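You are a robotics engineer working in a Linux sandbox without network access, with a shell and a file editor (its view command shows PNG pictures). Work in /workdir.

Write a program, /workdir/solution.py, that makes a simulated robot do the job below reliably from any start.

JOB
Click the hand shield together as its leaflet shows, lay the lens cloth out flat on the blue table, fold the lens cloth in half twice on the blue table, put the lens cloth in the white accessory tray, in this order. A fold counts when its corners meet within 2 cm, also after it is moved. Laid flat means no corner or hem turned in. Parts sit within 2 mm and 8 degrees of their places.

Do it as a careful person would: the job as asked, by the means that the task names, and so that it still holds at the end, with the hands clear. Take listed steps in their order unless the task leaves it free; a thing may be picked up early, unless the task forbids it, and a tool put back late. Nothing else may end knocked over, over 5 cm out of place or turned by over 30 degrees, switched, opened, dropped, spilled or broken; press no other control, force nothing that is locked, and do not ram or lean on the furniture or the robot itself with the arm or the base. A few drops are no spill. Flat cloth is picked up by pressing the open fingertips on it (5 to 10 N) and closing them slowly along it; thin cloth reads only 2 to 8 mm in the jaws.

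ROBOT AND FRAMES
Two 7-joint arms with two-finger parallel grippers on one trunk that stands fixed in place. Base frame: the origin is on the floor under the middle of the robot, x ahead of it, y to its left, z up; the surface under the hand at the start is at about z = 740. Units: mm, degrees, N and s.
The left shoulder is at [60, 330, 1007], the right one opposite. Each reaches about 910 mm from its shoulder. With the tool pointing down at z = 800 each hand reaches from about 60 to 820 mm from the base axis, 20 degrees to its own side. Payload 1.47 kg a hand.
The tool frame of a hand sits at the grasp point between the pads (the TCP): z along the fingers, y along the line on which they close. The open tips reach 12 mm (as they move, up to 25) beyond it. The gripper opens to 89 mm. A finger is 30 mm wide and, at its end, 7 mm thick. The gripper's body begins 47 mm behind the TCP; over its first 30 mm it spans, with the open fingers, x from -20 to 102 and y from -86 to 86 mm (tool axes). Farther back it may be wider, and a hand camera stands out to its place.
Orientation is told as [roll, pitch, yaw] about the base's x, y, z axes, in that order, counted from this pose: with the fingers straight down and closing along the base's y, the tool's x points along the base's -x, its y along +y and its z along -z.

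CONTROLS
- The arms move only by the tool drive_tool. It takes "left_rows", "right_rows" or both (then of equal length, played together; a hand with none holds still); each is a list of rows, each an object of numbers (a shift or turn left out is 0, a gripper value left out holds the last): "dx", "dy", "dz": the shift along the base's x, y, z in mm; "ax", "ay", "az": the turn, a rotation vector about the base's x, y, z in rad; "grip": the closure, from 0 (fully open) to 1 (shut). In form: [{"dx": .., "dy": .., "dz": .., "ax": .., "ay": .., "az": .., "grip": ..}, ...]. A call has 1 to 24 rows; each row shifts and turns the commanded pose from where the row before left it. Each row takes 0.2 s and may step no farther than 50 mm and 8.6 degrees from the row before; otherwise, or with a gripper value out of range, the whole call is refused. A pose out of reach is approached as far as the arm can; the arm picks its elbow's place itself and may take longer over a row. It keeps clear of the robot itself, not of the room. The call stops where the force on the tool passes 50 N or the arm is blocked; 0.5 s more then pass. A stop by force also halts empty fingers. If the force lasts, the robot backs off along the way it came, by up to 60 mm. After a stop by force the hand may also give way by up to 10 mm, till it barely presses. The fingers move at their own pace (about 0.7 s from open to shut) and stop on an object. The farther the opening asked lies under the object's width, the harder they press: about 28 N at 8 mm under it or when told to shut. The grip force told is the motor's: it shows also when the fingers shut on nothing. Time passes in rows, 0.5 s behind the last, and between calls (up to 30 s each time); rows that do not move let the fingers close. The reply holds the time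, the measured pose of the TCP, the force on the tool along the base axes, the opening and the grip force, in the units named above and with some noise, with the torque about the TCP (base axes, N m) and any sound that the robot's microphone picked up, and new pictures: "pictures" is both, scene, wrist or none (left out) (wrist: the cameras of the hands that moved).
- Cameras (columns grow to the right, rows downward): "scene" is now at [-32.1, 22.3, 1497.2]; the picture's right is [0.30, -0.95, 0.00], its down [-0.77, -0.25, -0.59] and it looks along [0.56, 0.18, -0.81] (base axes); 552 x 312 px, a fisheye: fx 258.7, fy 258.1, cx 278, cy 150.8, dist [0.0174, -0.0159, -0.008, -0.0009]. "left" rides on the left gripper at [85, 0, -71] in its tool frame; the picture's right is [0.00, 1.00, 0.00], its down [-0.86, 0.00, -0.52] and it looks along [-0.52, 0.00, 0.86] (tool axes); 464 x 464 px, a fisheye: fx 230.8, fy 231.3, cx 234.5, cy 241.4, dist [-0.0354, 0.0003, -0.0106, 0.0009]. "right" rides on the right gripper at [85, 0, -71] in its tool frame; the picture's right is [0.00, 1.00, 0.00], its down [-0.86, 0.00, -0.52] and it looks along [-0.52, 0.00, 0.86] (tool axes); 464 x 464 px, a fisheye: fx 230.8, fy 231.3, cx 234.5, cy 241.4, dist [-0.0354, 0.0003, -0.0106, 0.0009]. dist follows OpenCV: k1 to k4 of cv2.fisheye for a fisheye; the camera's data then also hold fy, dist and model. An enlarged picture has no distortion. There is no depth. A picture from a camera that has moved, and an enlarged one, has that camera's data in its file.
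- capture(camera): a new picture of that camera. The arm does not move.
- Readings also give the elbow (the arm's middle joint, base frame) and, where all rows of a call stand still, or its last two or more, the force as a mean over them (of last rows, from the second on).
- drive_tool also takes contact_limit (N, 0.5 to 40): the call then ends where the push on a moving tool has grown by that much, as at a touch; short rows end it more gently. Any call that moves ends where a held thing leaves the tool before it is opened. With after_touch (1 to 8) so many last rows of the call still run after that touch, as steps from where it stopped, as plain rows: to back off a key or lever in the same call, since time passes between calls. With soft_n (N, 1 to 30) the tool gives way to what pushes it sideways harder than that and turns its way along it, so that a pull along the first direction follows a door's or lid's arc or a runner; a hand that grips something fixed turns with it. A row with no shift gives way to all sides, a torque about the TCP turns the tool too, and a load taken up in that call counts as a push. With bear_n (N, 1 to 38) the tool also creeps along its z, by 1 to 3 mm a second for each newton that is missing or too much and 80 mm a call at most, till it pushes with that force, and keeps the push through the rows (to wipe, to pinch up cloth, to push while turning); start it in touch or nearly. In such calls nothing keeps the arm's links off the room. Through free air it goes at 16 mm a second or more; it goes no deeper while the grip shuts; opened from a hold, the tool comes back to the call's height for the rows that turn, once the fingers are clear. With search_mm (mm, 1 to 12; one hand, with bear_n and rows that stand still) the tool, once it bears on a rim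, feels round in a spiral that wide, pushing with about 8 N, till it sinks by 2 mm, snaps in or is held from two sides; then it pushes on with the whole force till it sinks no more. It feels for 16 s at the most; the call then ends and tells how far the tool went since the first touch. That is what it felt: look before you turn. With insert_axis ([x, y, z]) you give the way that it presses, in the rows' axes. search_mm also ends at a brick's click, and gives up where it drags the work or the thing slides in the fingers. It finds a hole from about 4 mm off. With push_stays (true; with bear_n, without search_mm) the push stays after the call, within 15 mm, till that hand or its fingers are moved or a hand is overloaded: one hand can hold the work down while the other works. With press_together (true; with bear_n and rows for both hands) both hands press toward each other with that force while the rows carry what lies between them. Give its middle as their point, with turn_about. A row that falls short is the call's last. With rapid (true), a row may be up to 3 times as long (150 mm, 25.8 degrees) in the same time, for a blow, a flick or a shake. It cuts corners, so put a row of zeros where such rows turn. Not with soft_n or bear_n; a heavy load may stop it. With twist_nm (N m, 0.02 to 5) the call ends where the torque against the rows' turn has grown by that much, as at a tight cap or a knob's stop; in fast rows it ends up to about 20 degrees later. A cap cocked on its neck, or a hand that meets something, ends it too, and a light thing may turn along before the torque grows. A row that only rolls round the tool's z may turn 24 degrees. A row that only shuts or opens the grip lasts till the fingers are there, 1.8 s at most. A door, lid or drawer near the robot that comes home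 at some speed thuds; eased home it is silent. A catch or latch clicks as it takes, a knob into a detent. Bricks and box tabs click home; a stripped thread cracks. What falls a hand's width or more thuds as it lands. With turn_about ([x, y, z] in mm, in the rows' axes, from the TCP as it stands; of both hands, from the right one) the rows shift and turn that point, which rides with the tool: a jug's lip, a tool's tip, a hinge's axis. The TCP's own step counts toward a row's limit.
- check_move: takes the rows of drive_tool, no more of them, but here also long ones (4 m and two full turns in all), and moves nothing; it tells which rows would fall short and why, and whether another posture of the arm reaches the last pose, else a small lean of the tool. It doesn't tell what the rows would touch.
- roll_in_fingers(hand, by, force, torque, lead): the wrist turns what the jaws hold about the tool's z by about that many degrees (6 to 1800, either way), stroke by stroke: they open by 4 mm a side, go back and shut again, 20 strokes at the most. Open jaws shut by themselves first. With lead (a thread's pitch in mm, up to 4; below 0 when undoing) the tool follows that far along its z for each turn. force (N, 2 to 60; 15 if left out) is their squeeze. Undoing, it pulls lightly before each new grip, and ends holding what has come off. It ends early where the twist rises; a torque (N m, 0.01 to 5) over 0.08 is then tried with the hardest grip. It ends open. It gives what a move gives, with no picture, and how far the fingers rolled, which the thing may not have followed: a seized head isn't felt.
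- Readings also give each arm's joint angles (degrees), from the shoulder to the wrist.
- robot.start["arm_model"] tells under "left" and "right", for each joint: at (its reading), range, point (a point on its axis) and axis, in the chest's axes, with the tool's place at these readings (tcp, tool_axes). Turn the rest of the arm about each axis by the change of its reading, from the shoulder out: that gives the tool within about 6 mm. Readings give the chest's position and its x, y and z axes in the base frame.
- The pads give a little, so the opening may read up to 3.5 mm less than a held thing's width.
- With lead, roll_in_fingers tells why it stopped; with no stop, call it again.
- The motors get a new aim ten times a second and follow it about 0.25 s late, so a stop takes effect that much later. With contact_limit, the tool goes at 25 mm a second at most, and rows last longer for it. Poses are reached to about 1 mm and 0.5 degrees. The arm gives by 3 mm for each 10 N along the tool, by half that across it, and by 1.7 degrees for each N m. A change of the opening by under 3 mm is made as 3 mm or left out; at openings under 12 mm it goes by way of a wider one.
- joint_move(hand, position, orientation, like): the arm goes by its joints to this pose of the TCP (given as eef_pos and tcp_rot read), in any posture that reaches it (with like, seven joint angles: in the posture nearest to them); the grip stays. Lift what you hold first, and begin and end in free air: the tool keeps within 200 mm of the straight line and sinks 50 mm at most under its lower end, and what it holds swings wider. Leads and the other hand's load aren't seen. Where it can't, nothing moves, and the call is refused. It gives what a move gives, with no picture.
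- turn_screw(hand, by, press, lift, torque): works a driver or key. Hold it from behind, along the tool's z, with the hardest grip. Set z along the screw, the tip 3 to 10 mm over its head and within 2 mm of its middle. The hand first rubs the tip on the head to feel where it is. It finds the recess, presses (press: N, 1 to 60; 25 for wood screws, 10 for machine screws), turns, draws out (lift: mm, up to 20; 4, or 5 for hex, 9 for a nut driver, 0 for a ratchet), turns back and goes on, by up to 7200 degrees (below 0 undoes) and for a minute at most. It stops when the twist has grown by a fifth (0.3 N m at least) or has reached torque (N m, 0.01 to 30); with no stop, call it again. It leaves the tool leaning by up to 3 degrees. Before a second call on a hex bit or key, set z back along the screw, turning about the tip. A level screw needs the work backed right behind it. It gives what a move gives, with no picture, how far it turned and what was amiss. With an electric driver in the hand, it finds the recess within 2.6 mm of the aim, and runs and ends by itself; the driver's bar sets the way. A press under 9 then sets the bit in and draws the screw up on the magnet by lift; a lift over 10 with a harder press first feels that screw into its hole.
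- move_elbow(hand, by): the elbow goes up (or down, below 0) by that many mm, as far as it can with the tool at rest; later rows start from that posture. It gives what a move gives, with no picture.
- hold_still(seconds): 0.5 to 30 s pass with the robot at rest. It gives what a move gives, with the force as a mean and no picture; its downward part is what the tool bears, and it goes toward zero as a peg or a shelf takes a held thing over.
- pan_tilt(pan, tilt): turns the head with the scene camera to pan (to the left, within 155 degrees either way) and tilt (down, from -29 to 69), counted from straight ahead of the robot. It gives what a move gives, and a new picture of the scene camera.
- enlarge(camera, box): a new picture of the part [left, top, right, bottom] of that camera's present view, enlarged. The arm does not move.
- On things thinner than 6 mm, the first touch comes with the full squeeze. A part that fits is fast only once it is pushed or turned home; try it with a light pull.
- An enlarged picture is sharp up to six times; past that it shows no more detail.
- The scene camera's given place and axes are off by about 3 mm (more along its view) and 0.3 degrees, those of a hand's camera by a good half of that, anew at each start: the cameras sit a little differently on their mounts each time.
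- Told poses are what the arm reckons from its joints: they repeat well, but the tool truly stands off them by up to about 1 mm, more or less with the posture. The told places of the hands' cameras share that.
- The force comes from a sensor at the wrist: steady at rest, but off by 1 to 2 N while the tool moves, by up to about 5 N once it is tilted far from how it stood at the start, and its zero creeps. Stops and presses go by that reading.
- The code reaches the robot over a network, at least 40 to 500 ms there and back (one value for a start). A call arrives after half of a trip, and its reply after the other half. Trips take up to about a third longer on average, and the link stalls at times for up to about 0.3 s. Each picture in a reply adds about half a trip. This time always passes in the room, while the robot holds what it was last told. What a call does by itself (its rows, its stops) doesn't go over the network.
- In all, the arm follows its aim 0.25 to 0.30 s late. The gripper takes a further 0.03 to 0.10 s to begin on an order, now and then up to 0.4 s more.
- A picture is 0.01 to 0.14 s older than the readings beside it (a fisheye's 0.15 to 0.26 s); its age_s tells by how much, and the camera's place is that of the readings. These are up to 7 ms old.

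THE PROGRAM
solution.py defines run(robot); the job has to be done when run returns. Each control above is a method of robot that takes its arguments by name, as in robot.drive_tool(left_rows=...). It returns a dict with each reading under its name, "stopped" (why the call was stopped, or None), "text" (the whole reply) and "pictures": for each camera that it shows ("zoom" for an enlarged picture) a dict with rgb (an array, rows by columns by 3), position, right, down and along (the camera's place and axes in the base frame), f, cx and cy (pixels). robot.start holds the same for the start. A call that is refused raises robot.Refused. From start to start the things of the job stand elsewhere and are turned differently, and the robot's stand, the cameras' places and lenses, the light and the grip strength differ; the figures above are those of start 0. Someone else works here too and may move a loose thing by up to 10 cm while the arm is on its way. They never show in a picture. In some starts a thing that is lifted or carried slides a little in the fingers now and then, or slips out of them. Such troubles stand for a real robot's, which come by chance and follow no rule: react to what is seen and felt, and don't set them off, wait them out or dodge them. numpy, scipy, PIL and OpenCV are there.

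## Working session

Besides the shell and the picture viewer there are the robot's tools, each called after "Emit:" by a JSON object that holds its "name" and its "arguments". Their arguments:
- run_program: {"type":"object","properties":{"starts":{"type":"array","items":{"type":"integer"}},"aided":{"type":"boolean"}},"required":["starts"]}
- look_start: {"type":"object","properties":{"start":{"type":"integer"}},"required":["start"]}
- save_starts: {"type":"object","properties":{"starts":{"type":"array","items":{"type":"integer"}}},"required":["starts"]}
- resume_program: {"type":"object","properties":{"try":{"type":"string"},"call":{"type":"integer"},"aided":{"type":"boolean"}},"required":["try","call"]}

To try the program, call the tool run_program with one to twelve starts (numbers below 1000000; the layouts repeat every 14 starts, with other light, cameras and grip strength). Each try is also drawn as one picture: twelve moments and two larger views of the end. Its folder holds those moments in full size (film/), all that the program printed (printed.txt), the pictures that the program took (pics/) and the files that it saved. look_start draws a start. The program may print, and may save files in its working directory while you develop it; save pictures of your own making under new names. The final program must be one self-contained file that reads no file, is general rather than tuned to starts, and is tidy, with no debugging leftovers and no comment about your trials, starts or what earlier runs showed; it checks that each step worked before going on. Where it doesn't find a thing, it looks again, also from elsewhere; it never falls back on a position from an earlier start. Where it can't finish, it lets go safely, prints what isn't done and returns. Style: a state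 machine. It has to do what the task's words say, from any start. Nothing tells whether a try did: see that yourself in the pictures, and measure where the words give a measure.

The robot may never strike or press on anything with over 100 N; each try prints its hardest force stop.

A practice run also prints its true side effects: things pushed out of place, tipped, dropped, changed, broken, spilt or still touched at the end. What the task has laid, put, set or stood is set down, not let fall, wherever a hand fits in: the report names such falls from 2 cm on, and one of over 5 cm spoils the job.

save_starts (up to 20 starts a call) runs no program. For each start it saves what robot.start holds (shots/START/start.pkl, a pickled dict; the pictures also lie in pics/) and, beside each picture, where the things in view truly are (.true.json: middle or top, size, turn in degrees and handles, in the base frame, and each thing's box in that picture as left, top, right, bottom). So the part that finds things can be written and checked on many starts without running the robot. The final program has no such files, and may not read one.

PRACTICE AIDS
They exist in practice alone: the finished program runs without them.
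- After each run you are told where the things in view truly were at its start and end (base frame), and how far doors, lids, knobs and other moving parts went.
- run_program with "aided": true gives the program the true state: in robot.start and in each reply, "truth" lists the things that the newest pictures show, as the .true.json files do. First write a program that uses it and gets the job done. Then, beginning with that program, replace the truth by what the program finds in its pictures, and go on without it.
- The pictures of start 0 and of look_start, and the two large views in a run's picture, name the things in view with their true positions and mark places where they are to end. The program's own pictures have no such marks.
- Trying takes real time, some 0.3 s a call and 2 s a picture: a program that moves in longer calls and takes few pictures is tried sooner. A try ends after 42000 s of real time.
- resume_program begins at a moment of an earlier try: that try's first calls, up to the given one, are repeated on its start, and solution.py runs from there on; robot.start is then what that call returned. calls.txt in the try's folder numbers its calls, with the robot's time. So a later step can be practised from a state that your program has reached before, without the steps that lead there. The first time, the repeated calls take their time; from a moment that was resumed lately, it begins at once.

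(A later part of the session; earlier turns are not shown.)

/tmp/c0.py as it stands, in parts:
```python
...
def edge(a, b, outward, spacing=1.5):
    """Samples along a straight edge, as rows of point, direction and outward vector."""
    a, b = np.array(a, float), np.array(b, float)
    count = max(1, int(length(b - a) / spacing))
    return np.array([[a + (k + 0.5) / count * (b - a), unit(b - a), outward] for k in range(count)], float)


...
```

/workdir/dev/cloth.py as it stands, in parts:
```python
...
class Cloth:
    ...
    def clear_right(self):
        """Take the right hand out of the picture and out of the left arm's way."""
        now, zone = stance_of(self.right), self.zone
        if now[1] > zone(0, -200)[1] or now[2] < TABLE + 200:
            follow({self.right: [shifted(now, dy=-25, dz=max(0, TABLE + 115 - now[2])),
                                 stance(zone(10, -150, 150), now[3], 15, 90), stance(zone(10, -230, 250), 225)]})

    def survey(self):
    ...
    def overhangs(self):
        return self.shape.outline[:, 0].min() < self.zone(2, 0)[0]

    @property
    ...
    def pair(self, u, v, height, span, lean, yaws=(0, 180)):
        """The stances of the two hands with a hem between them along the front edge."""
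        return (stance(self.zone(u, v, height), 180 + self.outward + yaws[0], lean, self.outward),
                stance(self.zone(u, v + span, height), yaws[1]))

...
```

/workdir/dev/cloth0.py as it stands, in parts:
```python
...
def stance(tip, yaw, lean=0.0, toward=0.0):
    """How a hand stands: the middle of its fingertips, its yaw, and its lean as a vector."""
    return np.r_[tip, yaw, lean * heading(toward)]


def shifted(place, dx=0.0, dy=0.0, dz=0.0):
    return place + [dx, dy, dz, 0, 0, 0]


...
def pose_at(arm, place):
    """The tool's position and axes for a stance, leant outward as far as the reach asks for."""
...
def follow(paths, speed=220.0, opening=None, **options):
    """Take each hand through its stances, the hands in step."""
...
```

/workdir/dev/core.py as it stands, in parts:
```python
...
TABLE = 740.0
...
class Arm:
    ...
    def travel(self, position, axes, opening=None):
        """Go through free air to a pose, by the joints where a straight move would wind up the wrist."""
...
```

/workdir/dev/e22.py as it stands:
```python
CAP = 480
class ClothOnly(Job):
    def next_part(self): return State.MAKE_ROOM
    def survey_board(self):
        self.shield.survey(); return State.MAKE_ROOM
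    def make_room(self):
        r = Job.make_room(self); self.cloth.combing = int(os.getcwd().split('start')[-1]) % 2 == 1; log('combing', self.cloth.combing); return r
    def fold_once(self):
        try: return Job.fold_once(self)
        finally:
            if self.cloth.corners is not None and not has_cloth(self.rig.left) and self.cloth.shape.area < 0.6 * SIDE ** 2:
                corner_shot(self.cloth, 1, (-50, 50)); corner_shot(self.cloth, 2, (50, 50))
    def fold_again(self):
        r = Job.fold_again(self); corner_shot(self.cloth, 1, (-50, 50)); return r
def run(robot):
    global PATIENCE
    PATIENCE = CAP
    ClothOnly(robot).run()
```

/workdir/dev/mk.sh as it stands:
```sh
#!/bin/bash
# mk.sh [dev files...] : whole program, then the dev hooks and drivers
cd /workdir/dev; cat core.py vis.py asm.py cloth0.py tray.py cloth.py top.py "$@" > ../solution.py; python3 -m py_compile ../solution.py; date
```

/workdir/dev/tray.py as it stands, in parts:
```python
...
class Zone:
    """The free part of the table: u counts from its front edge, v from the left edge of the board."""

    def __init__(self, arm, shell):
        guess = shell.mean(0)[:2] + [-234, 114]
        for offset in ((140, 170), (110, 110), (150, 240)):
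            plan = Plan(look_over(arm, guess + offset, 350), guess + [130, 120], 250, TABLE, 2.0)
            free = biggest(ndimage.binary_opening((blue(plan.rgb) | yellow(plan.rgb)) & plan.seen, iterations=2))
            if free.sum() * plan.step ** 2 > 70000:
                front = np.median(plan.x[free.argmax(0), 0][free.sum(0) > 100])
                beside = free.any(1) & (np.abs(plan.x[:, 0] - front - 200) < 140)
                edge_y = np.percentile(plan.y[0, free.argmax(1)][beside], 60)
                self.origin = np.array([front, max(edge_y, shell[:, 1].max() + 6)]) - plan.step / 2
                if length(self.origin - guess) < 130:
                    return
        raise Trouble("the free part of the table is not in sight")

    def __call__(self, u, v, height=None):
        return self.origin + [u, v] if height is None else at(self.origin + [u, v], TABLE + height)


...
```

View /workdir/pics/m.png

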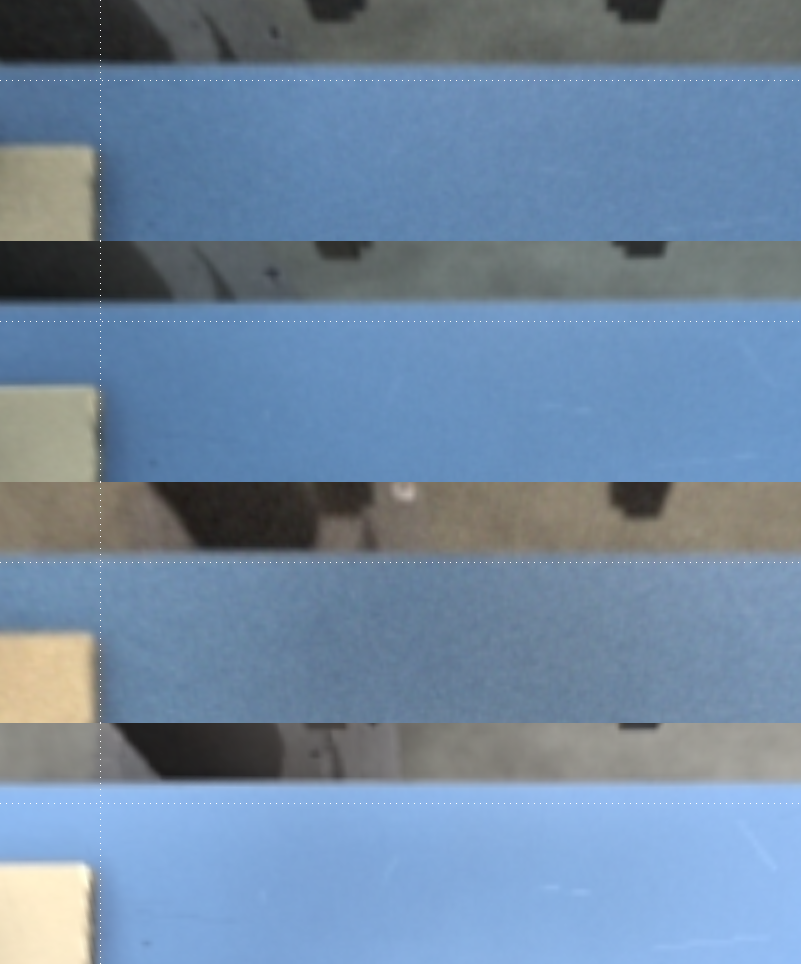

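```bash
cd /workdir/dev; python3 - <<'E'
import re
s=open('tray.py').read()
s=s.replace('''"""The free part of the table: u counts from its front edge, v from the left edge of the board."""''','''"""The free part of the table: u counts from a finger's width inside its front edge, v from the left edge of the board."""''')
s=s.replace("self.origin = np.array([front, max(edge_y, shell[:, 1].max() + 6)]) - plan.step / 2","self.origin = np.array([front + 7, max(edge_y - 2, shell[:, 1].max() + 5)])")
open('tray.py','w').write(s)
s=open('cloth.py').read()
s=s.replace("self.zone(2, 0)[0]\n","self.zone(-3, 0)[0]\n")
s=s.replace('''            follow({self.right: [shifted(now, dy=-25, dz=max(0, TABLE + 115 - now[2])),
                                 stance(zone(10, -150, 150), now[3], 15, 90), stance(zone(10, -230, 250), 225)]})
''','''            follow({self.right: [shifted(now, dy=-25, dz=max(0, TABLE + 115 - now[2])), stance(zone(10, -150, 150), now[3], 15, 90)]})
            self.right.travel(*pose_at(self.right, stance(zone(10, -230, 250), 225)))
''')
s=s.replace('''        """The stances of the two hands with a hem between them along the front edge."""
''','''        """The stances of the two hands with a hem between them along the front edge."""
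        lean = min(lean, np.interp(self.zone.origin[0], [325, 365], [45, 27]))  # close to the trunk, it keeps the arms apart
''')
open('cloth.py','w').write(s)
E
./mk.sh dbg.py e22.py; python3 v23.py | grep -E "^[0-9]|flat"; for k in 1 7; do python3 t21.py $k round lay0 lay1 turn | grep -v "^  t[0-9]* l [^r]*gap" | cut -c1-170; done
```

```text
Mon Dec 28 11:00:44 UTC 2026
0 [ 1.  -0.5]
1 [1.  3.5]
2 [-1.   3.5]
    ver_18_flat 1.0 spread FLAT   (array([294.1, 292.5,   4.5]), array([4.8, 1.4, 3. ]))
3 [-3.   1.5]
    ver_13_flat 0.85 spread  over side (array([297.1, 249.6,   4.5]), array([ 6.2,  2.7, 24.9]))
    ver_19_flat 0.82 spread  over side (array([297.4, 241.6,  11.3]), array([13.6,  6.5,  6.5]))
4 [ 1.  -0.5]
    ver_12_flat 0.98 spread FLAT   (array([291.5, 291.5,   3.7]), array([6.3, 1.7, 5. ]))
    ver_17_flat 0.94 spread  over side (array([269.8, 292.6,  -8.7]), array([23.2, 14.4, 23.1]))
5 [ 3.  -2.5]
6 [-1.   1.5]
7 [ 7.  -0.5]
8 [-1.  -2.5]
    ver_14_flat 0.96 spread    (array([293.9, 295.8,   1.8]), array([11.6,  2. ,  6.2]))
    ver_19_flat 0.97 spread    (array([295.3, 294.6,   1.9]), array([13.7,  2.7,  4.8]))
9 [1.  1.5]
    ver_19_flat 0.98 spread    (array([292.2, 290.8,   1.3]), array([9.9, 2.5, 2.5]))
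    ver_24_flat 0.98 spread FLAT   (array([289.1, 289.2,   1.1]), array([5.9, 1.9, 5. ]))
    ver_29_flat 0.86 spread   side (array([252.9, 285.8,  -7.1]), array([11.1,  2.3, 25.1]))
10 [ 7.  -0.5]
11 [-1.  -0.5]
    ver_20_flat 0.95 spread  over side (array([293. , 280. ,  11.2]), array([17.2,  7.8,  6.5]))
==== layout 1
  t6 r [ -40 -652  255] lean 0 margin 39 J[ -4  -2  75 -26] gap (329, 5, 5, '[  64 -333  286]')
  joint_move left [566. 532. 991.]
-- round
  t26 l [105 185 112] lean 8 margin 36 J[ 7  2 35 -6] gap (420, 1, 1, '[ -40 -652  280]')
  t27 l [105 185   5] lean 8 margin 33 J[ 4  0 15 -3] gap (451, 1, 1, '[ -40 -652  280]')
  t29 l [105 185   2] lean 8 margin 33 J[ 2  0 14 -4] gap (475, 1, 1, '[ -40 -652  280]')
  t30 l [105 185  14] lean 8 margin 32 J[ 1  1 16 -4] gap (470, 1, 1, '[ -40 -652  280]')
  t36 l [78 51 60] lean 0 margin 23 J[ 1  0 36 15] gap (417, 3, 1, '[ -40 -652  280]')
  t37 l [195  90  60] lean 0 margin 46 J[-1  0 43  7] gap (441, 1, 1, '[ -40 -652  280]')
  t39 l [265 120 150] lean 0 margin 69 J[-2  0 61  3] gap (463, 1, 1, '[ -40 -652  280]')
  t42 r [  0  15 115] lean 34 margin 21 J[ -1 -18   0  19] gap (187, 1, 4, '[ -8   3 135]')
  t43 r [  0  15 115] lean 34 margin 51 J[  0 -18   0  19] gap (187, 1, 4, '[ -8   3 135]')
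  t44 r [ 56  63 101] lean 24 margin 63 J[ 10 -12  21   9] gap (121, 4, 5, '[ 50  54 124]')
  t45 r [ 56  63 101] lean 24 margin 76 J[  9 -11  21   8] gap (121, 4, 5, '[ 50  54 124]')
  t47 r [91 67  9] lean 24 margin 74 J[  6 -10  13   5] gap (110, 6, 5, '[85 58 55]')
  t49 r [91 67  5] lean 24 margin 73 J[ 5 -8 13  3] gap (115, 6, 5, '[85 58 28]')
  t50 r [91 67 17] lean 24 margin 74 J[ 5 -7 14  2] gap (112, 6, 5, '[85 58 40]')
  t51 l [265 120 200] lean 0 margin 68 J[-1  0 68  3] r [91 67 67] lean 24 margin 76 J[ 5 -6 19  1] gap (112, 6, 5, '[85 58 65]')
  t54 l [-48 272 285] lean 0 margin 44 J[ -7  -4  81 -18] r [-48  55 285] lean 26 margin 73 J[ 4 -7 40 13] gap (41, 5, 5, '[ 44  51 217]')
  t58 l [290 257  48] lean 0 margin 19 J[ 0  0 51 -8] r [290  40  48] lean 26 margin 34 J[  9   0  35 -18] gap (74, 5, 5, '[187  33  74]')
  t60 l [290 257 118] lean 0 margin 66 J[ 0  0 60 -9] gap (76, 5, 5, '[284  31  70]')
  t62 l [104 195 246] lean 6 margin 52 J[ 1  1 62 -6] gap (88, 5, 5, '[284  31  70]')
  t63 l [ 99 159  98] lean 12 margin 30 J[ 3  2 27 -3] gap (90, 5, 5, '[284  31  70]')
  t64 l [ 99 159  98] lean 12 margin 30 J[ 2  1 27 -3] gap (90, 5, 5, '[284  31  70]')
  t65 l [127 159   5] lean 12 margin 31 J[ 1  0  9 -2] gap (63, 5, 5, '[284  31  70]')
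  t68 l [127 159   3] lean 12 margin 33 J[ 1  1  9 -2] gap (64, 5, 5, '[284  31  70]')
  t69 l [127 159  15] lean 12 margin 33 J[ 0  1 11 -2] gap (63, 5, 5, '[284  31  70]')
  t70 l [127 159  65] lean 12 margin 33 J[ 0  1 21 -2] r [290  40  98] lean 27 margin 34 J[  7   1  37 -18] gap (63, 5, 5, '[284  31  95]')
  t73 l [-48 251 285] lean 0 margin 34 J[ -5  -3  82 -15] r [-48  55 285] lean 26 margin 47 J[ 3 -7 40 13] gap (49, 5, 5, '[182  36 192]')
  t75 l [-48 317 285] lean 0 margin 44 J[ -8  -5  80 -25] gap (67, 5, 5, '[-54  46 307]')
  t79 l [290 302  48] lean 0 margin 22 J[  1  -1  52 -12] r [290  40  48] lean 26 margin 34 J[  9   0  35 -18] gap (119, 5, 5, '[187  33  74]')
  t80 l [290 302  48] lean 0 margin 67 J[  1   0  52 -13] r [290  40  48] lean 26 margin 34 J[  7   1  35 -19] gap (121, 5, 5, '[284  31  70]')
  t81 l [290 302 118] lean 0 margin 63 J[  0   0  61 -13] r [282  29 115] lean 26 margin 34 J[  4   5  38 -20] gap (121, 5, 5, '[284  31  70]')
  t84 r [  10 -150  150] lean 14 margin 47 J[  4  16  40 -24] gap (157, 5, 5, '[276  -6 137]')
  t86 r [  10 -230  250] lean 0 margin 51 J[ 1  0 70 -4] gap (296, 1, 5, '[  10 -181  208]')
-- lay0
  t90 l [ 91 286  98] lean 12 margin 40 J[-10  16  38 -80] r [ 54  65 100] lean 19 margin 60 J[ 3 -3 30  3] gap (94, 5, 5, '[ 49  58 123]')
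  t91 r [ 54  65 100] lean 19 margin 76 J[ 3 -3 30  3] gap (94, 5, 5, '[ 49  58 123]')
  t92 l [ 91 286  98] lean 12 margin 40 J[ -8  17  38 -80] gap (94, 5, 5, '[ 49  58 123]')
  t93 l [ 89 282   5] lean 12 margin 37 J[ -3  29  23 -91] r [61 58  7] lean 19 margin 76 J[ 2 -3 19  2] gap (92, 5, 5, '[57 51 31]')
  t96 l [ 89 282   3] lean 12 margin 37 J[ -1  29  23 -91] r [61 58  4] lean 19 margin 76 J[ 1 -2 18  1] gap (92, 5, 5, '[57 51 28]')
  t97 l [ 89 282  15] lean 12 margin 37 J[ -1  27  24 -89] r [61 58 16] lean 19 margin 77 J[ 1 -2 20  1] gap (92, 5, 5, '[57 51 34]')
  t98 l [ 89 282  55] lean 12 margin 37 J[ -3  21  31 -84] r [61 58 56] lean 19 margin 77 J[ 1 -1 24  1] gap (92, 5, 5, '[57 51 80]')
  t100 l [235 269 315] lean 0 margin 41 J[  1   0  86 -56] r [235  48 315] lean 30 margin 34 J[  1   5  54 -14] gap (81, 5, 5, '[144  39 243]')
  t102 l [235 310 315] lean 0 margin 52 J[  0   0  86 -60] gap (102, 5, 5, '[228  38 336]')
  t102 l [275 310 315] lean 0 margin 36 J[  0   0  91 -59] r [275  48 315] lean 37 margin 36 J[  2   7  44 -18] gap (144, 5, 5, '[266  36 335]')
  t107 l [-48 314  14] lean 0 margin 18 J[ -4  -1  24 -74] r [-48  52  14] lean 26 margin 34 J[-9 -4  0 14] gap (121, 5, 5, '[194  39 282]')
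  t108 l [-56 314 104] lean 0 margin 18 J[ -2  -1  46 -75] r [-56  52 104] lean 26 margin 58 J[-9 -6 12 16] gap (125, 5, 5, '[-54  43  36]')
  t110 r [  10 -150  150] lean 14 margin 47 J[ -5  16  40 -24] gap (147, 0, 5, '[-62  18 137]')
  t112 r [  10 -230  250] lean 0 margin 51 J[-2  0 70 -4] gap (332, 0, 5, '[  10 -181  208]')
-- lay1
  t116 l [ 91 286  98] lean 12 margin 40 J[ -6  17  38 -80] r [ 54  65 100] lean 19 margin 60 J[ 2 -2 30  2] gap (94, 5, 5, '[ 49  58 123]')
  t117 r [ 54  65 100] lean 19 margin 76 J[ 2 -2 30  2] gap (94, 5, 5, '[ 49  58 123]')
  t118 l [ 91 286  98] lean 12 margin 40 J[ -5  17  38 -80] gap (94, 5, 5, '[ 49  58 123]')
  t119 l [ 89 282   5] lean 12 margin 37 J[ -1  28  23 -91] r [61 58  7] lean 19 margin 76 J[ 1 -2 19  1] gap (92, 5, 5, '[57 51 31]')
  t122 l [ 89 282   3] lean 12 margin 37 J[  0  29  22 -91] r [61 58  4] lean 19 margin 76 J[ 1 -1 18  0] gap (92, 5, 5, '[57 51 28]')
  t123 l [ 89 282  15] lean 12 margin 37 J[ -1  27  24 -89] r [61 58 16] lean 19 margin 77 J[ 1 -1 20  0] gap (92, 5, 5, '[57 51 34]')
  t124 l [ 89 282  55] lean 12 margin 37 J[ -2  21  31 -84] r [61 58 56] lean 19 margin 77 J[ 1 -1 24  0] gap (92, 5, 5, '[57 51 80]')
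  t126 l [-48 272 285] lean 0 margin 37 J[ -1   0  81 -67] r [-48  55 285] lean 26 margin 73 J[ 2 -6 40 13] gap (82, 5, 5, '[ 14  46 312]')
  t128 l [-48 317 285] lean 0 margin 45 J[ -4  -2  80 -73] gap (92, 5, 5, '[-54  46 307]')
  t131 l [240 302  48] lean 0 margin 22 J[  2  -1  47 -58] r [240  40  48] lean 24 margin 49 J[  9  -1  30 -14] gap (121, 5, 5, '[204  32  72]')
  t134 l [250 310 315] lean 0 margin 47 J[  0   0  88 -60] r [250  48 315] lean 33 margin 35 J[  4   4  49 -15] gap (121, 5, 5, '[236  32 109]')
  t135 l [275 310 315] lean 0 margin 36 J[  0   0  92 -59] r [275  48 315] lean 37 margin 35 J[  3   5  44 -17] gap (140, 5, 5, '[254  36 335]')
  t139 l [-48 314  14] lean 0 margin 18 J[ -4  -1  24 -74] r [-48  52  14] lean 26 margin 34 J[-9 -4  0 15] gap (121, 5, 5, '[194  39 282]')
  t140 l [-56 314 104] lean 0 margin 18 J[ -2  -1  46 -75] r [-56  52 104] lean 26 margin 58 J[-9 -6 12 16] gap (125, 5, 5, '[-54  43  36]')
  t142 r [  10 -150  150] lean 14 margin 47 J[ -5  16  40 -24] gap (147, 0, 5, '[-62  18 137]')
  t144 r [  10 -230  250] lean 0 margin 51 J[-2  0 70 -4] gap (332, 0, 5, '[  10 -181  208]')
-- turn
  t148 l [302  50  98] lean 12 margin 54 J[  8   4  42 -40] r [ 47  69 100] lean 19 margin 60 J[ 1 -9 31 19] gap (75, 2, 4, '[ 41  63 123]')
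  t149 r [ 47  69 100] lean 19 margin 75 J[ 1 -9 31 19] gap (75, 2, 4, '[ 41  63 123]')
  t150 l [302  50  98] lean 12 margin 78 J[  7   5  42 -41] gap (74, 2, 4, '[ 41  63 123]')
  t151 l [297  55   5] lean 12 margin 77 J[  5   7  30 -44] r [50 72  7] lean 19 margin 75 J[  0 -10  21  20] gap (80, 2, 4, '[42 64 89]')
  t154 l [297  55   3] lean 12 margin 77 J[  3   9  30 -45] r [50 72  4] lean 19 margin 75 J[  0 -10  20  21] gap (83, 2, 5, '[44 66 28]')
  t155 l [297  55  15] lean 12 margin 77 J[  3  10  32 -46] r [50 72 16] lean 19 margin 75 J[  0 -10  22  20] gap (83, 2, 5, '[44 66 34]')
  t157 l [197 217 250] lean 0 margin 77 J[-7  0 72 -7] r [ 30  50 250] lean 39 margin 63 J[ 4 -6 13 -2] gap (57, 2, 4, '[ 44  66 160]')
  t160 l [-48 283 285] lean 0 margin 45 J[-6 -4 81 23] r [-48  55 285] lean 26 margin 65 J[ 3 -7 40 -1] gap (111, 5, 5, '[ 15  44 305]')
  t161 l [-48 317 285] lean 0 margin 45 J[-8 -4 80 18] gap (124, 5, 5, '[-54  46 307]')
  t165 l [285 302  48] lean 0 margin 22 J[ 1 -1 52 32] r [285  40  48] lean 25 margin 34 J[  9   0  36 -32] gap (135, 0, 5, '[-54  43 215]')
  t166 l [285 302  48] lean 0 margin 68 J[ 1  0 52 31] r [285  40  48] lean 25 margin 34 J[  7   1  36 -33] gap (143, 5, 5, '[279  31  70]')
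  t168 l [285 302 118] lean 0 margin 65 J[ 0  0 60 31] r [278  29 115] lean 25 margin 34 J[  4   5  40 -35] gap (143, 5, 5, '[279  31  70]')
  t170 r [  10 -150  150] lean 14 margin 47 J[  4  16  40 -39] gap (180, 5, 5, '[272  -5 137]')
  t172 r [  10 -230  250] lean 0 margin 50 J[ 2  0 70 -4] gap (288, 1, 5, '[  10 -175  199]')
==== layout 7
  t6 r [ -40 -603  255] lean 0 margin 40 J[ -5  -2  75 -26] gap (165, 5, 5, '[  60 -296  321]')
-- round
  t26 l [105 185 112] lean 7 margin 36 J[ 8  1 35  2] gap (422, 1, 1, '[ -40 -602  280]')
  t27 l [105 185   5] lean 7 margin 32 J[ 4 -4 15  6] gap (445, 1, 1, '[ -40 -602  280]')
  t30 l [105 185   2] lean 7 margin 32 J[ 2 -3 14  5] gap (464, 1, 1, '[ -40 -602  280]')
  t31 l [105 185  14] lean 7 margin 32 J[ 2 -2 16  5] gap (460, 1, 1, '[ -40 -602  280]')
  t36 l [78 51 60] lean 0 margin 27 J[ 0  0 37 21] gap (387, 3, 1, '[ -40 -602  280]')
  t38 l [195  90  60] lean 0 margin 49 J[-2  1 43 12] gap (431, 1, 1, '[ -40 -602  280]')
  t39 l [265 120 150] lean 0 margin 71 J[-2  1 62  7] gap (451, 1, 1, '[ -40 -602  280]')
  t43 r [  0  15 115] lean 34 margin 19 J[ -6 -17  -3  17] gap (189, 3, 5, '[ -8   3 135]')
  t43 r [  0  15 115] lean 34 margin 42 J[ -6 -17  -3  18] gap (189, 3, 5, '[ -8   3 135]')
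  t45 r [ 56  62 101] lean 24 margin 53 J[  9 -10  17   8] gap (120, 4, 5, '[ 50  54 124]')
  t45 r [ 56  62 101] lean 24 margin 65 J[  8 -10  17   7] gap (120, 4, 5, '[ 50  54 124]')
  t47 r [92 68  9] lean 24 margin 68 J[ 5 -9  8  4] gap (108, 6, 5, '[86 59 55]')
  t49 r [92 68  5] lean 24 margin 72 J[ 4 -8  8  3] gap (114, 6, 5, '[86 59 28]')
  t50 r [92 68 17] lean 24 margin 71 J[ 4 -7  9  3] gap (111, 6, 5, '[86 59 40]')
  t51 l [265 120 200] lean 0 margin 66 J[-2  0 69  8] r [92 68 67] lean 24 margin 71 J[ 6 -5 15  1] gap (111, 6, 5, '[86 59 65]')
  t54 l [-48 271 285] lean 0 margin 42 J[-6 -4 83 -8] r [-48  55 285] lean 26 margin 63 J[ 5 -6 39 13] gap (41, 5, 5, '[ 34  50 249]')
  t58 l [290 256  48] lean 0 margin 16 J[ 0  0 50 -4] r [290  40  48] lean 24 margin 47 J[ 11  -3  31 -16] gap (73, 5, 5, '[252  32  72]')
  t60 l [290 256 118] lean 0 margin 68 J[ 0  0 59 -4] gap (73, 5, 5, '[284  31  71]')
  t62 l [104 195 246] lean 5 margin 52 J[ 1  0 62  1] gap (86, 5, 5, '[284  31  71]')
  t63 l [ 99 159  98] lean 11 margin 30 J[ 4 -1 27  6] gap (86, 5, 5, '[284  31  71]')
  t64 l [ 99 159  98] lean 11 margin 30 J[ 3 -1 27  6] gap (86, 5, 5, '[284  31  71]')
  t65 l [127 159   5] lean 11 margin 32 J[ 1 -6 10 10] gap (59, 5, 5, '[284  31  71]')
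  t68 l [127 159   3] lean 11 margin 34 J[ 0 -6  9 10] gap (60, 5, 5, '[284  31  71]')
  t69 l [127 159  15] lean 11 margin 34 J[ 1 -5 11  9] gap (59, 5, 5, '[284  31  71]')
  t70 l [127 159  65] lean 11 margin 34 J[ 1 -2 21  7] r [290  40  98] lean 24 margin 46 J[ 10   0  36 -17] gap (59, 5, 5, '[284  31  96]')
  t73 l [-48 251 285] lean 0 margin 34 J[-3 -2 83 -6] r [-48  55 285] lean 26 margin 56 J[ 6 -6 39 13] gap (46, 5, 5, '[182  37 193]')
  t75 l [-48 317 285] lean 0 margin 42 J[ -8  -5  82 -16] gap (67, 5, 5, '[-55  46 307]')
  t79 l [290 302  48] lean 0 margin 18 J[ 0  0 51 -8] r [290  40  48] lean 24 margin 47 J[ 11  -3  31 -16] gap (119, 5, 5, '[219  32  73]')
  t80 l [290 302  48] lean 0 margin 70 J[ 0  0 51 -8] r [290  40  48] lean 24 margin 47 J[ 10   0  31 -18] gap (119, 5, 5, '[284  31  71]')
  t82 l [290 302 118] lean 0 margin 66 J[ 0  0 60 -8] r [283  30 115] lean 24 margin 47 J[  6   4  36 -20] gap (119, 5, 5, '[284  31  71]')
  t84 r [  10 -150  150] lean 14 margin 42 J[  4  18  42 -28] gap (154, 5, 5, '[276  -4 138]')
  t86 r [  10 -230  250] lean 0 margin 45 J[  3   0  70 -11] gap (329, 1, 5, '[  10 -181  208]')
-- lay0
  t90 l [ 91 286  98] lean 11 margin 36 J[-11  15  36 -72] r [ 55  65 100] lean 19 margin 54 J[ 4 -4 25  4] gap (94, 5, 5, '[ 50  58 123]')
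  t91 r [ 55  65 100] lean 19 margin 71 J[ 4 -4 25  3] gap (94, 5, 5, '[ 50  58 123]')
  t92 l [ 91 286  98] lean 11 margin 36 J[ -9  15  36 -72] gap (94, 5, 5, '[ 50  58 123]')
  t93 l [ 89 282   5] lean 11 margin 33 J[ -4  31  20 -85] r [61 60  7] lean 19 margin 70 J[ 2 -4 14  3] gap (91, 5, 5, '[56 53 31]')
  t96 l [ 89 282   3] lean 11 margin 34 J[ -1  31  20 -86] r [61 60  4] lean 19 margin 70 J[ 1 -3 13  2] gap (91, 5, 5, '[56 53 28]')
  t97 l [ 89 282  15] lean 11 margin 33 J[ -2  28  22 -83] r [61 60 16] lean 19 margin 70 J[ 1 -3 15  2] gap (91, 5, 5, '[56 53 34]')
  t98 l [ 89 282  55] lean 11 margin 34 J[ -4  21  28 -77] r [61 60 56] lean 19 margin 70 J[ 2 -2 20  1] gap (91, 5, 5, '[56 53 80]')
  t100 l [235 268 315] lean 0 margin 38 J[  1   0  85 -51] r [235  48 315] lean 24 margin 37 J[  1   5  61 -14] gap (80, 5, 5, '[144  39 243]')
  t102 l [235 310 315] lean 0 margin 56 J[  0   0  85 -55] gap (90, 5, 5, '[229  39 338]')
  t103 l [275 310 315] lean 0 margin 41 J[  0   0  90 -54] r [275  48 315] lean 30 margin 36 J[  1   6  54 -17] gap (131, 5, 5, '[267  38 336]')
  t107 l [-48 314  14] lean 0 margin 14 J[ -3  -1  24 -66] r [-48  52  14] lean 26 margin 41 J[-12  -6  -3  17] gap (121, 5, 5, '[174  40 262]')
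  t108 l [-56 314 104] lean 0 margin 14 J[ -1  -1  48 -66] r [-56  52 104] lean 26 margin 48 J[-14  -9   9  18] gap (125, 5, 5, '[-55  43  36]')
  t110 r [  10 -150  150] lean 14 margin 40 J[-13  14  41 -25] gap (149, 5, 5, '[-63  18 137]')
  t112 r [  10 -230  250] lean 0 margin 45 J[-5 -1 70 -8] gap (337, 5, 5, '[  10 -181  208]')
-- lay1
  t116 l [ 91 286  98] lean 11 margin 36 J[ -7  16  36 -73] r [ 55  65 100] lean 19 margin 54 J[ 2 -2 25  2] gap (94, 5, 5, '[ 50  58 123]')
  t117 r [ 55  65 100] lean 19 margin 71 J[ 2 -2 25  2] gap (94, 5, 5, '[ 50  58 123]')
  t118 l [ 91 286  98] lean 11 margin 36 J[ -6  16  36 -73] gap (94, 5, 5, '[ 50  58 123]')
  t119 l [ 89 282   5] lean 11 margin 33 J[ -2  30  20 -85] r [61 60  7] lean 19 margin 70 J[ 1 -2 14  1] gap (91, 5, 5, '[56 53 31]')
  t122 l [ 89 282   3] lean 11 margin 34 J[ -1  30  20 -85] r [61 60  4] lean 19 margin 70 J[ 1 -1 13  1] gap (91, 5, 5, '[56 53 28]')
  t123 l [ 89 282  15] lean 11 margin 33 J[ -1  28  22 -83] r [61 60 16] lean 19 margin 70 J[ 1 -1 15  1] gap (91, 5, 5, '[56 53 34]')
  t124 l [ 89 282  55] lean 11 margin 34 J[ -3  21  28 -77] r [61 60 56] lean 19 margin 70 J[ 1 -1 20  0] gap (91, 5, 5, '[56 53 80]')
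  t126 l [-48 271 285] lean 0 margin 34 J[  0   0  83 -58] r [-48  55 285] lean 26 margin 63 J[ 3 -6 39 14] gap (80, 5, 5, '[ 13  46 312]')
  t128 l [-48 317 285] lean 0 margin 42 J[ -4  -2  81 -64] gap (91, 5, 5, '[-55  46 307]')
  t132 l [240 302  48] lean 0 margin 18 J[  1  -1  45 -54] r [240  40  48] lean 24 margin 49 J[ 11  -4  24 -13] gap (121, 5, 5, '[204  32  72]')
  t134 l [250 310 315] lean 0 margin 51 J[  0   0  87 -55] r [250  48 315] lean 26 margin 36 J[  5   2  59 -14] gap (121, 5, 5, '[235  33 109]')
  t135 l [275 310 315] lean 0 margin 41 J[  0   0  90 -54] r [275  48 315] lean 30 margin 36 J[  4   4  53 -16] gap (131, 5, 5, '[267  38 336]')
  t139 l [-48 314  14] lean 0 margin 14 J[ -3  -1  24 -66] r [-48  52  14] lean 26 margin 41 J[-12  -6  -3  17] gap (121, 5, 5, '[174  40 262]')
  t140 l [-56 314 104] lean 0 margin 14 J[ -1  -1  48 -66] r [-56  52 104] lean 26 margin 48 J[-14  -9   9  19] gap (125, 5, 5, '[-55  43  36]')
  t142 r [  10 -150  150] lean 14 margin 40 J[-13  14  41 -25] gap (149, 5, 5, '[-63  18 137]')
  t144 r [  10 -230  250] lean 0 margin 45 J[-4 -1 70 -8] gap (337, 5, 5, '[  10 -181  208]')
-- turn
  t148 l [302  50  98] lean 11 margin 53 J[  8   3  42 -34] r [ 47  69 100] lean 19 margin 54 J[  1 -10  26  20] gap (74, 5, 5, '[ 33 -10 161]')
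  t149 r [ 47  69 100] lean 19 margin 71 J[  1 -10  26  20] gap (86, 3, 5, '[ 41  63 123]')
  t150 l [302  50  98] lean 11 margin 75 J[  7   4  42 -35] gap (86, 2, 4, '[ 41  63 123]')
  t151 l [297  55   5] lean 11 margin 77 J[  5   6  31 -38] r [49 72  7] lean 19 margin 71 J[  0 -12  15  23] gap (83, 2, 5, '[43 66 31]')
  t154 l [297  55   3] lean 11 margin 79 J[  3   8  30 -39] r [49 72  4] lean 19 margin 72 J[  0 -13  15  23] gap (83, 2, 5, '[43 66 28]')
  t155 l [297  55  15] lean 11 margin 79 J[  2   8  32 -40] r [49 72 16] lean 19 margin 71 J[  0 -12  17  23] gap (83, 2, 5, '[43 66 34]')
  t157 l [197 217 250] lean 0 margin 75 J[-7  0 72 -1] r [ 30  50 250] lean 39 margin 53 J[ 3 -5 12 -3] gap (70, 2, 4, '[ 43  66 160]')
  t160 l [-48 283 285] lean 0 margin 42 J[-4 -3 82 32] r [-48  55 285] lean 26 margin 56 J[ 4 -6 39  0] gap (111, 5, 5, '[ 15  44 305]')
  t161 l [-48 317 285] lean 0 margin 43 J[-7 -4 82 27] gap (123, 5, 5, '[-55  46 307]')
  t165 l [285 302  48] lean 0 margin 18 J[ 0  0 50 36] r [285  40  48] lean 24 margin 49 J[ 11  -2  31 -31] gap (140, 5, 5, '[279  31  71]')
  t166 l [285 302  48] lean 0 margin 71 J[ 0  0 50 36] r [285  40  48] lean 24 margin 49 J[  9   0  30 -33] gap (140, 5, 5, '[279  31  71]')
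  t168 l [285 302 118] lean 0 margin 68 J[ 0  0 59 36] r [278  30 115] lean 24 margin 49 J[  6   4  36 -35] gap (140, 5, 5, '[279  31  71]')
  t170 r [  10 -150  150] lean 14 margin 42 J[  4  18  42 -43] gap (176, 5, 5, '[271  -4 138]')
  t172 r [  10 -230  250] lean 0 margin 44 J[  3   1  70 -11] gap (320, 1, 5, '[  10 -175  199]')
```

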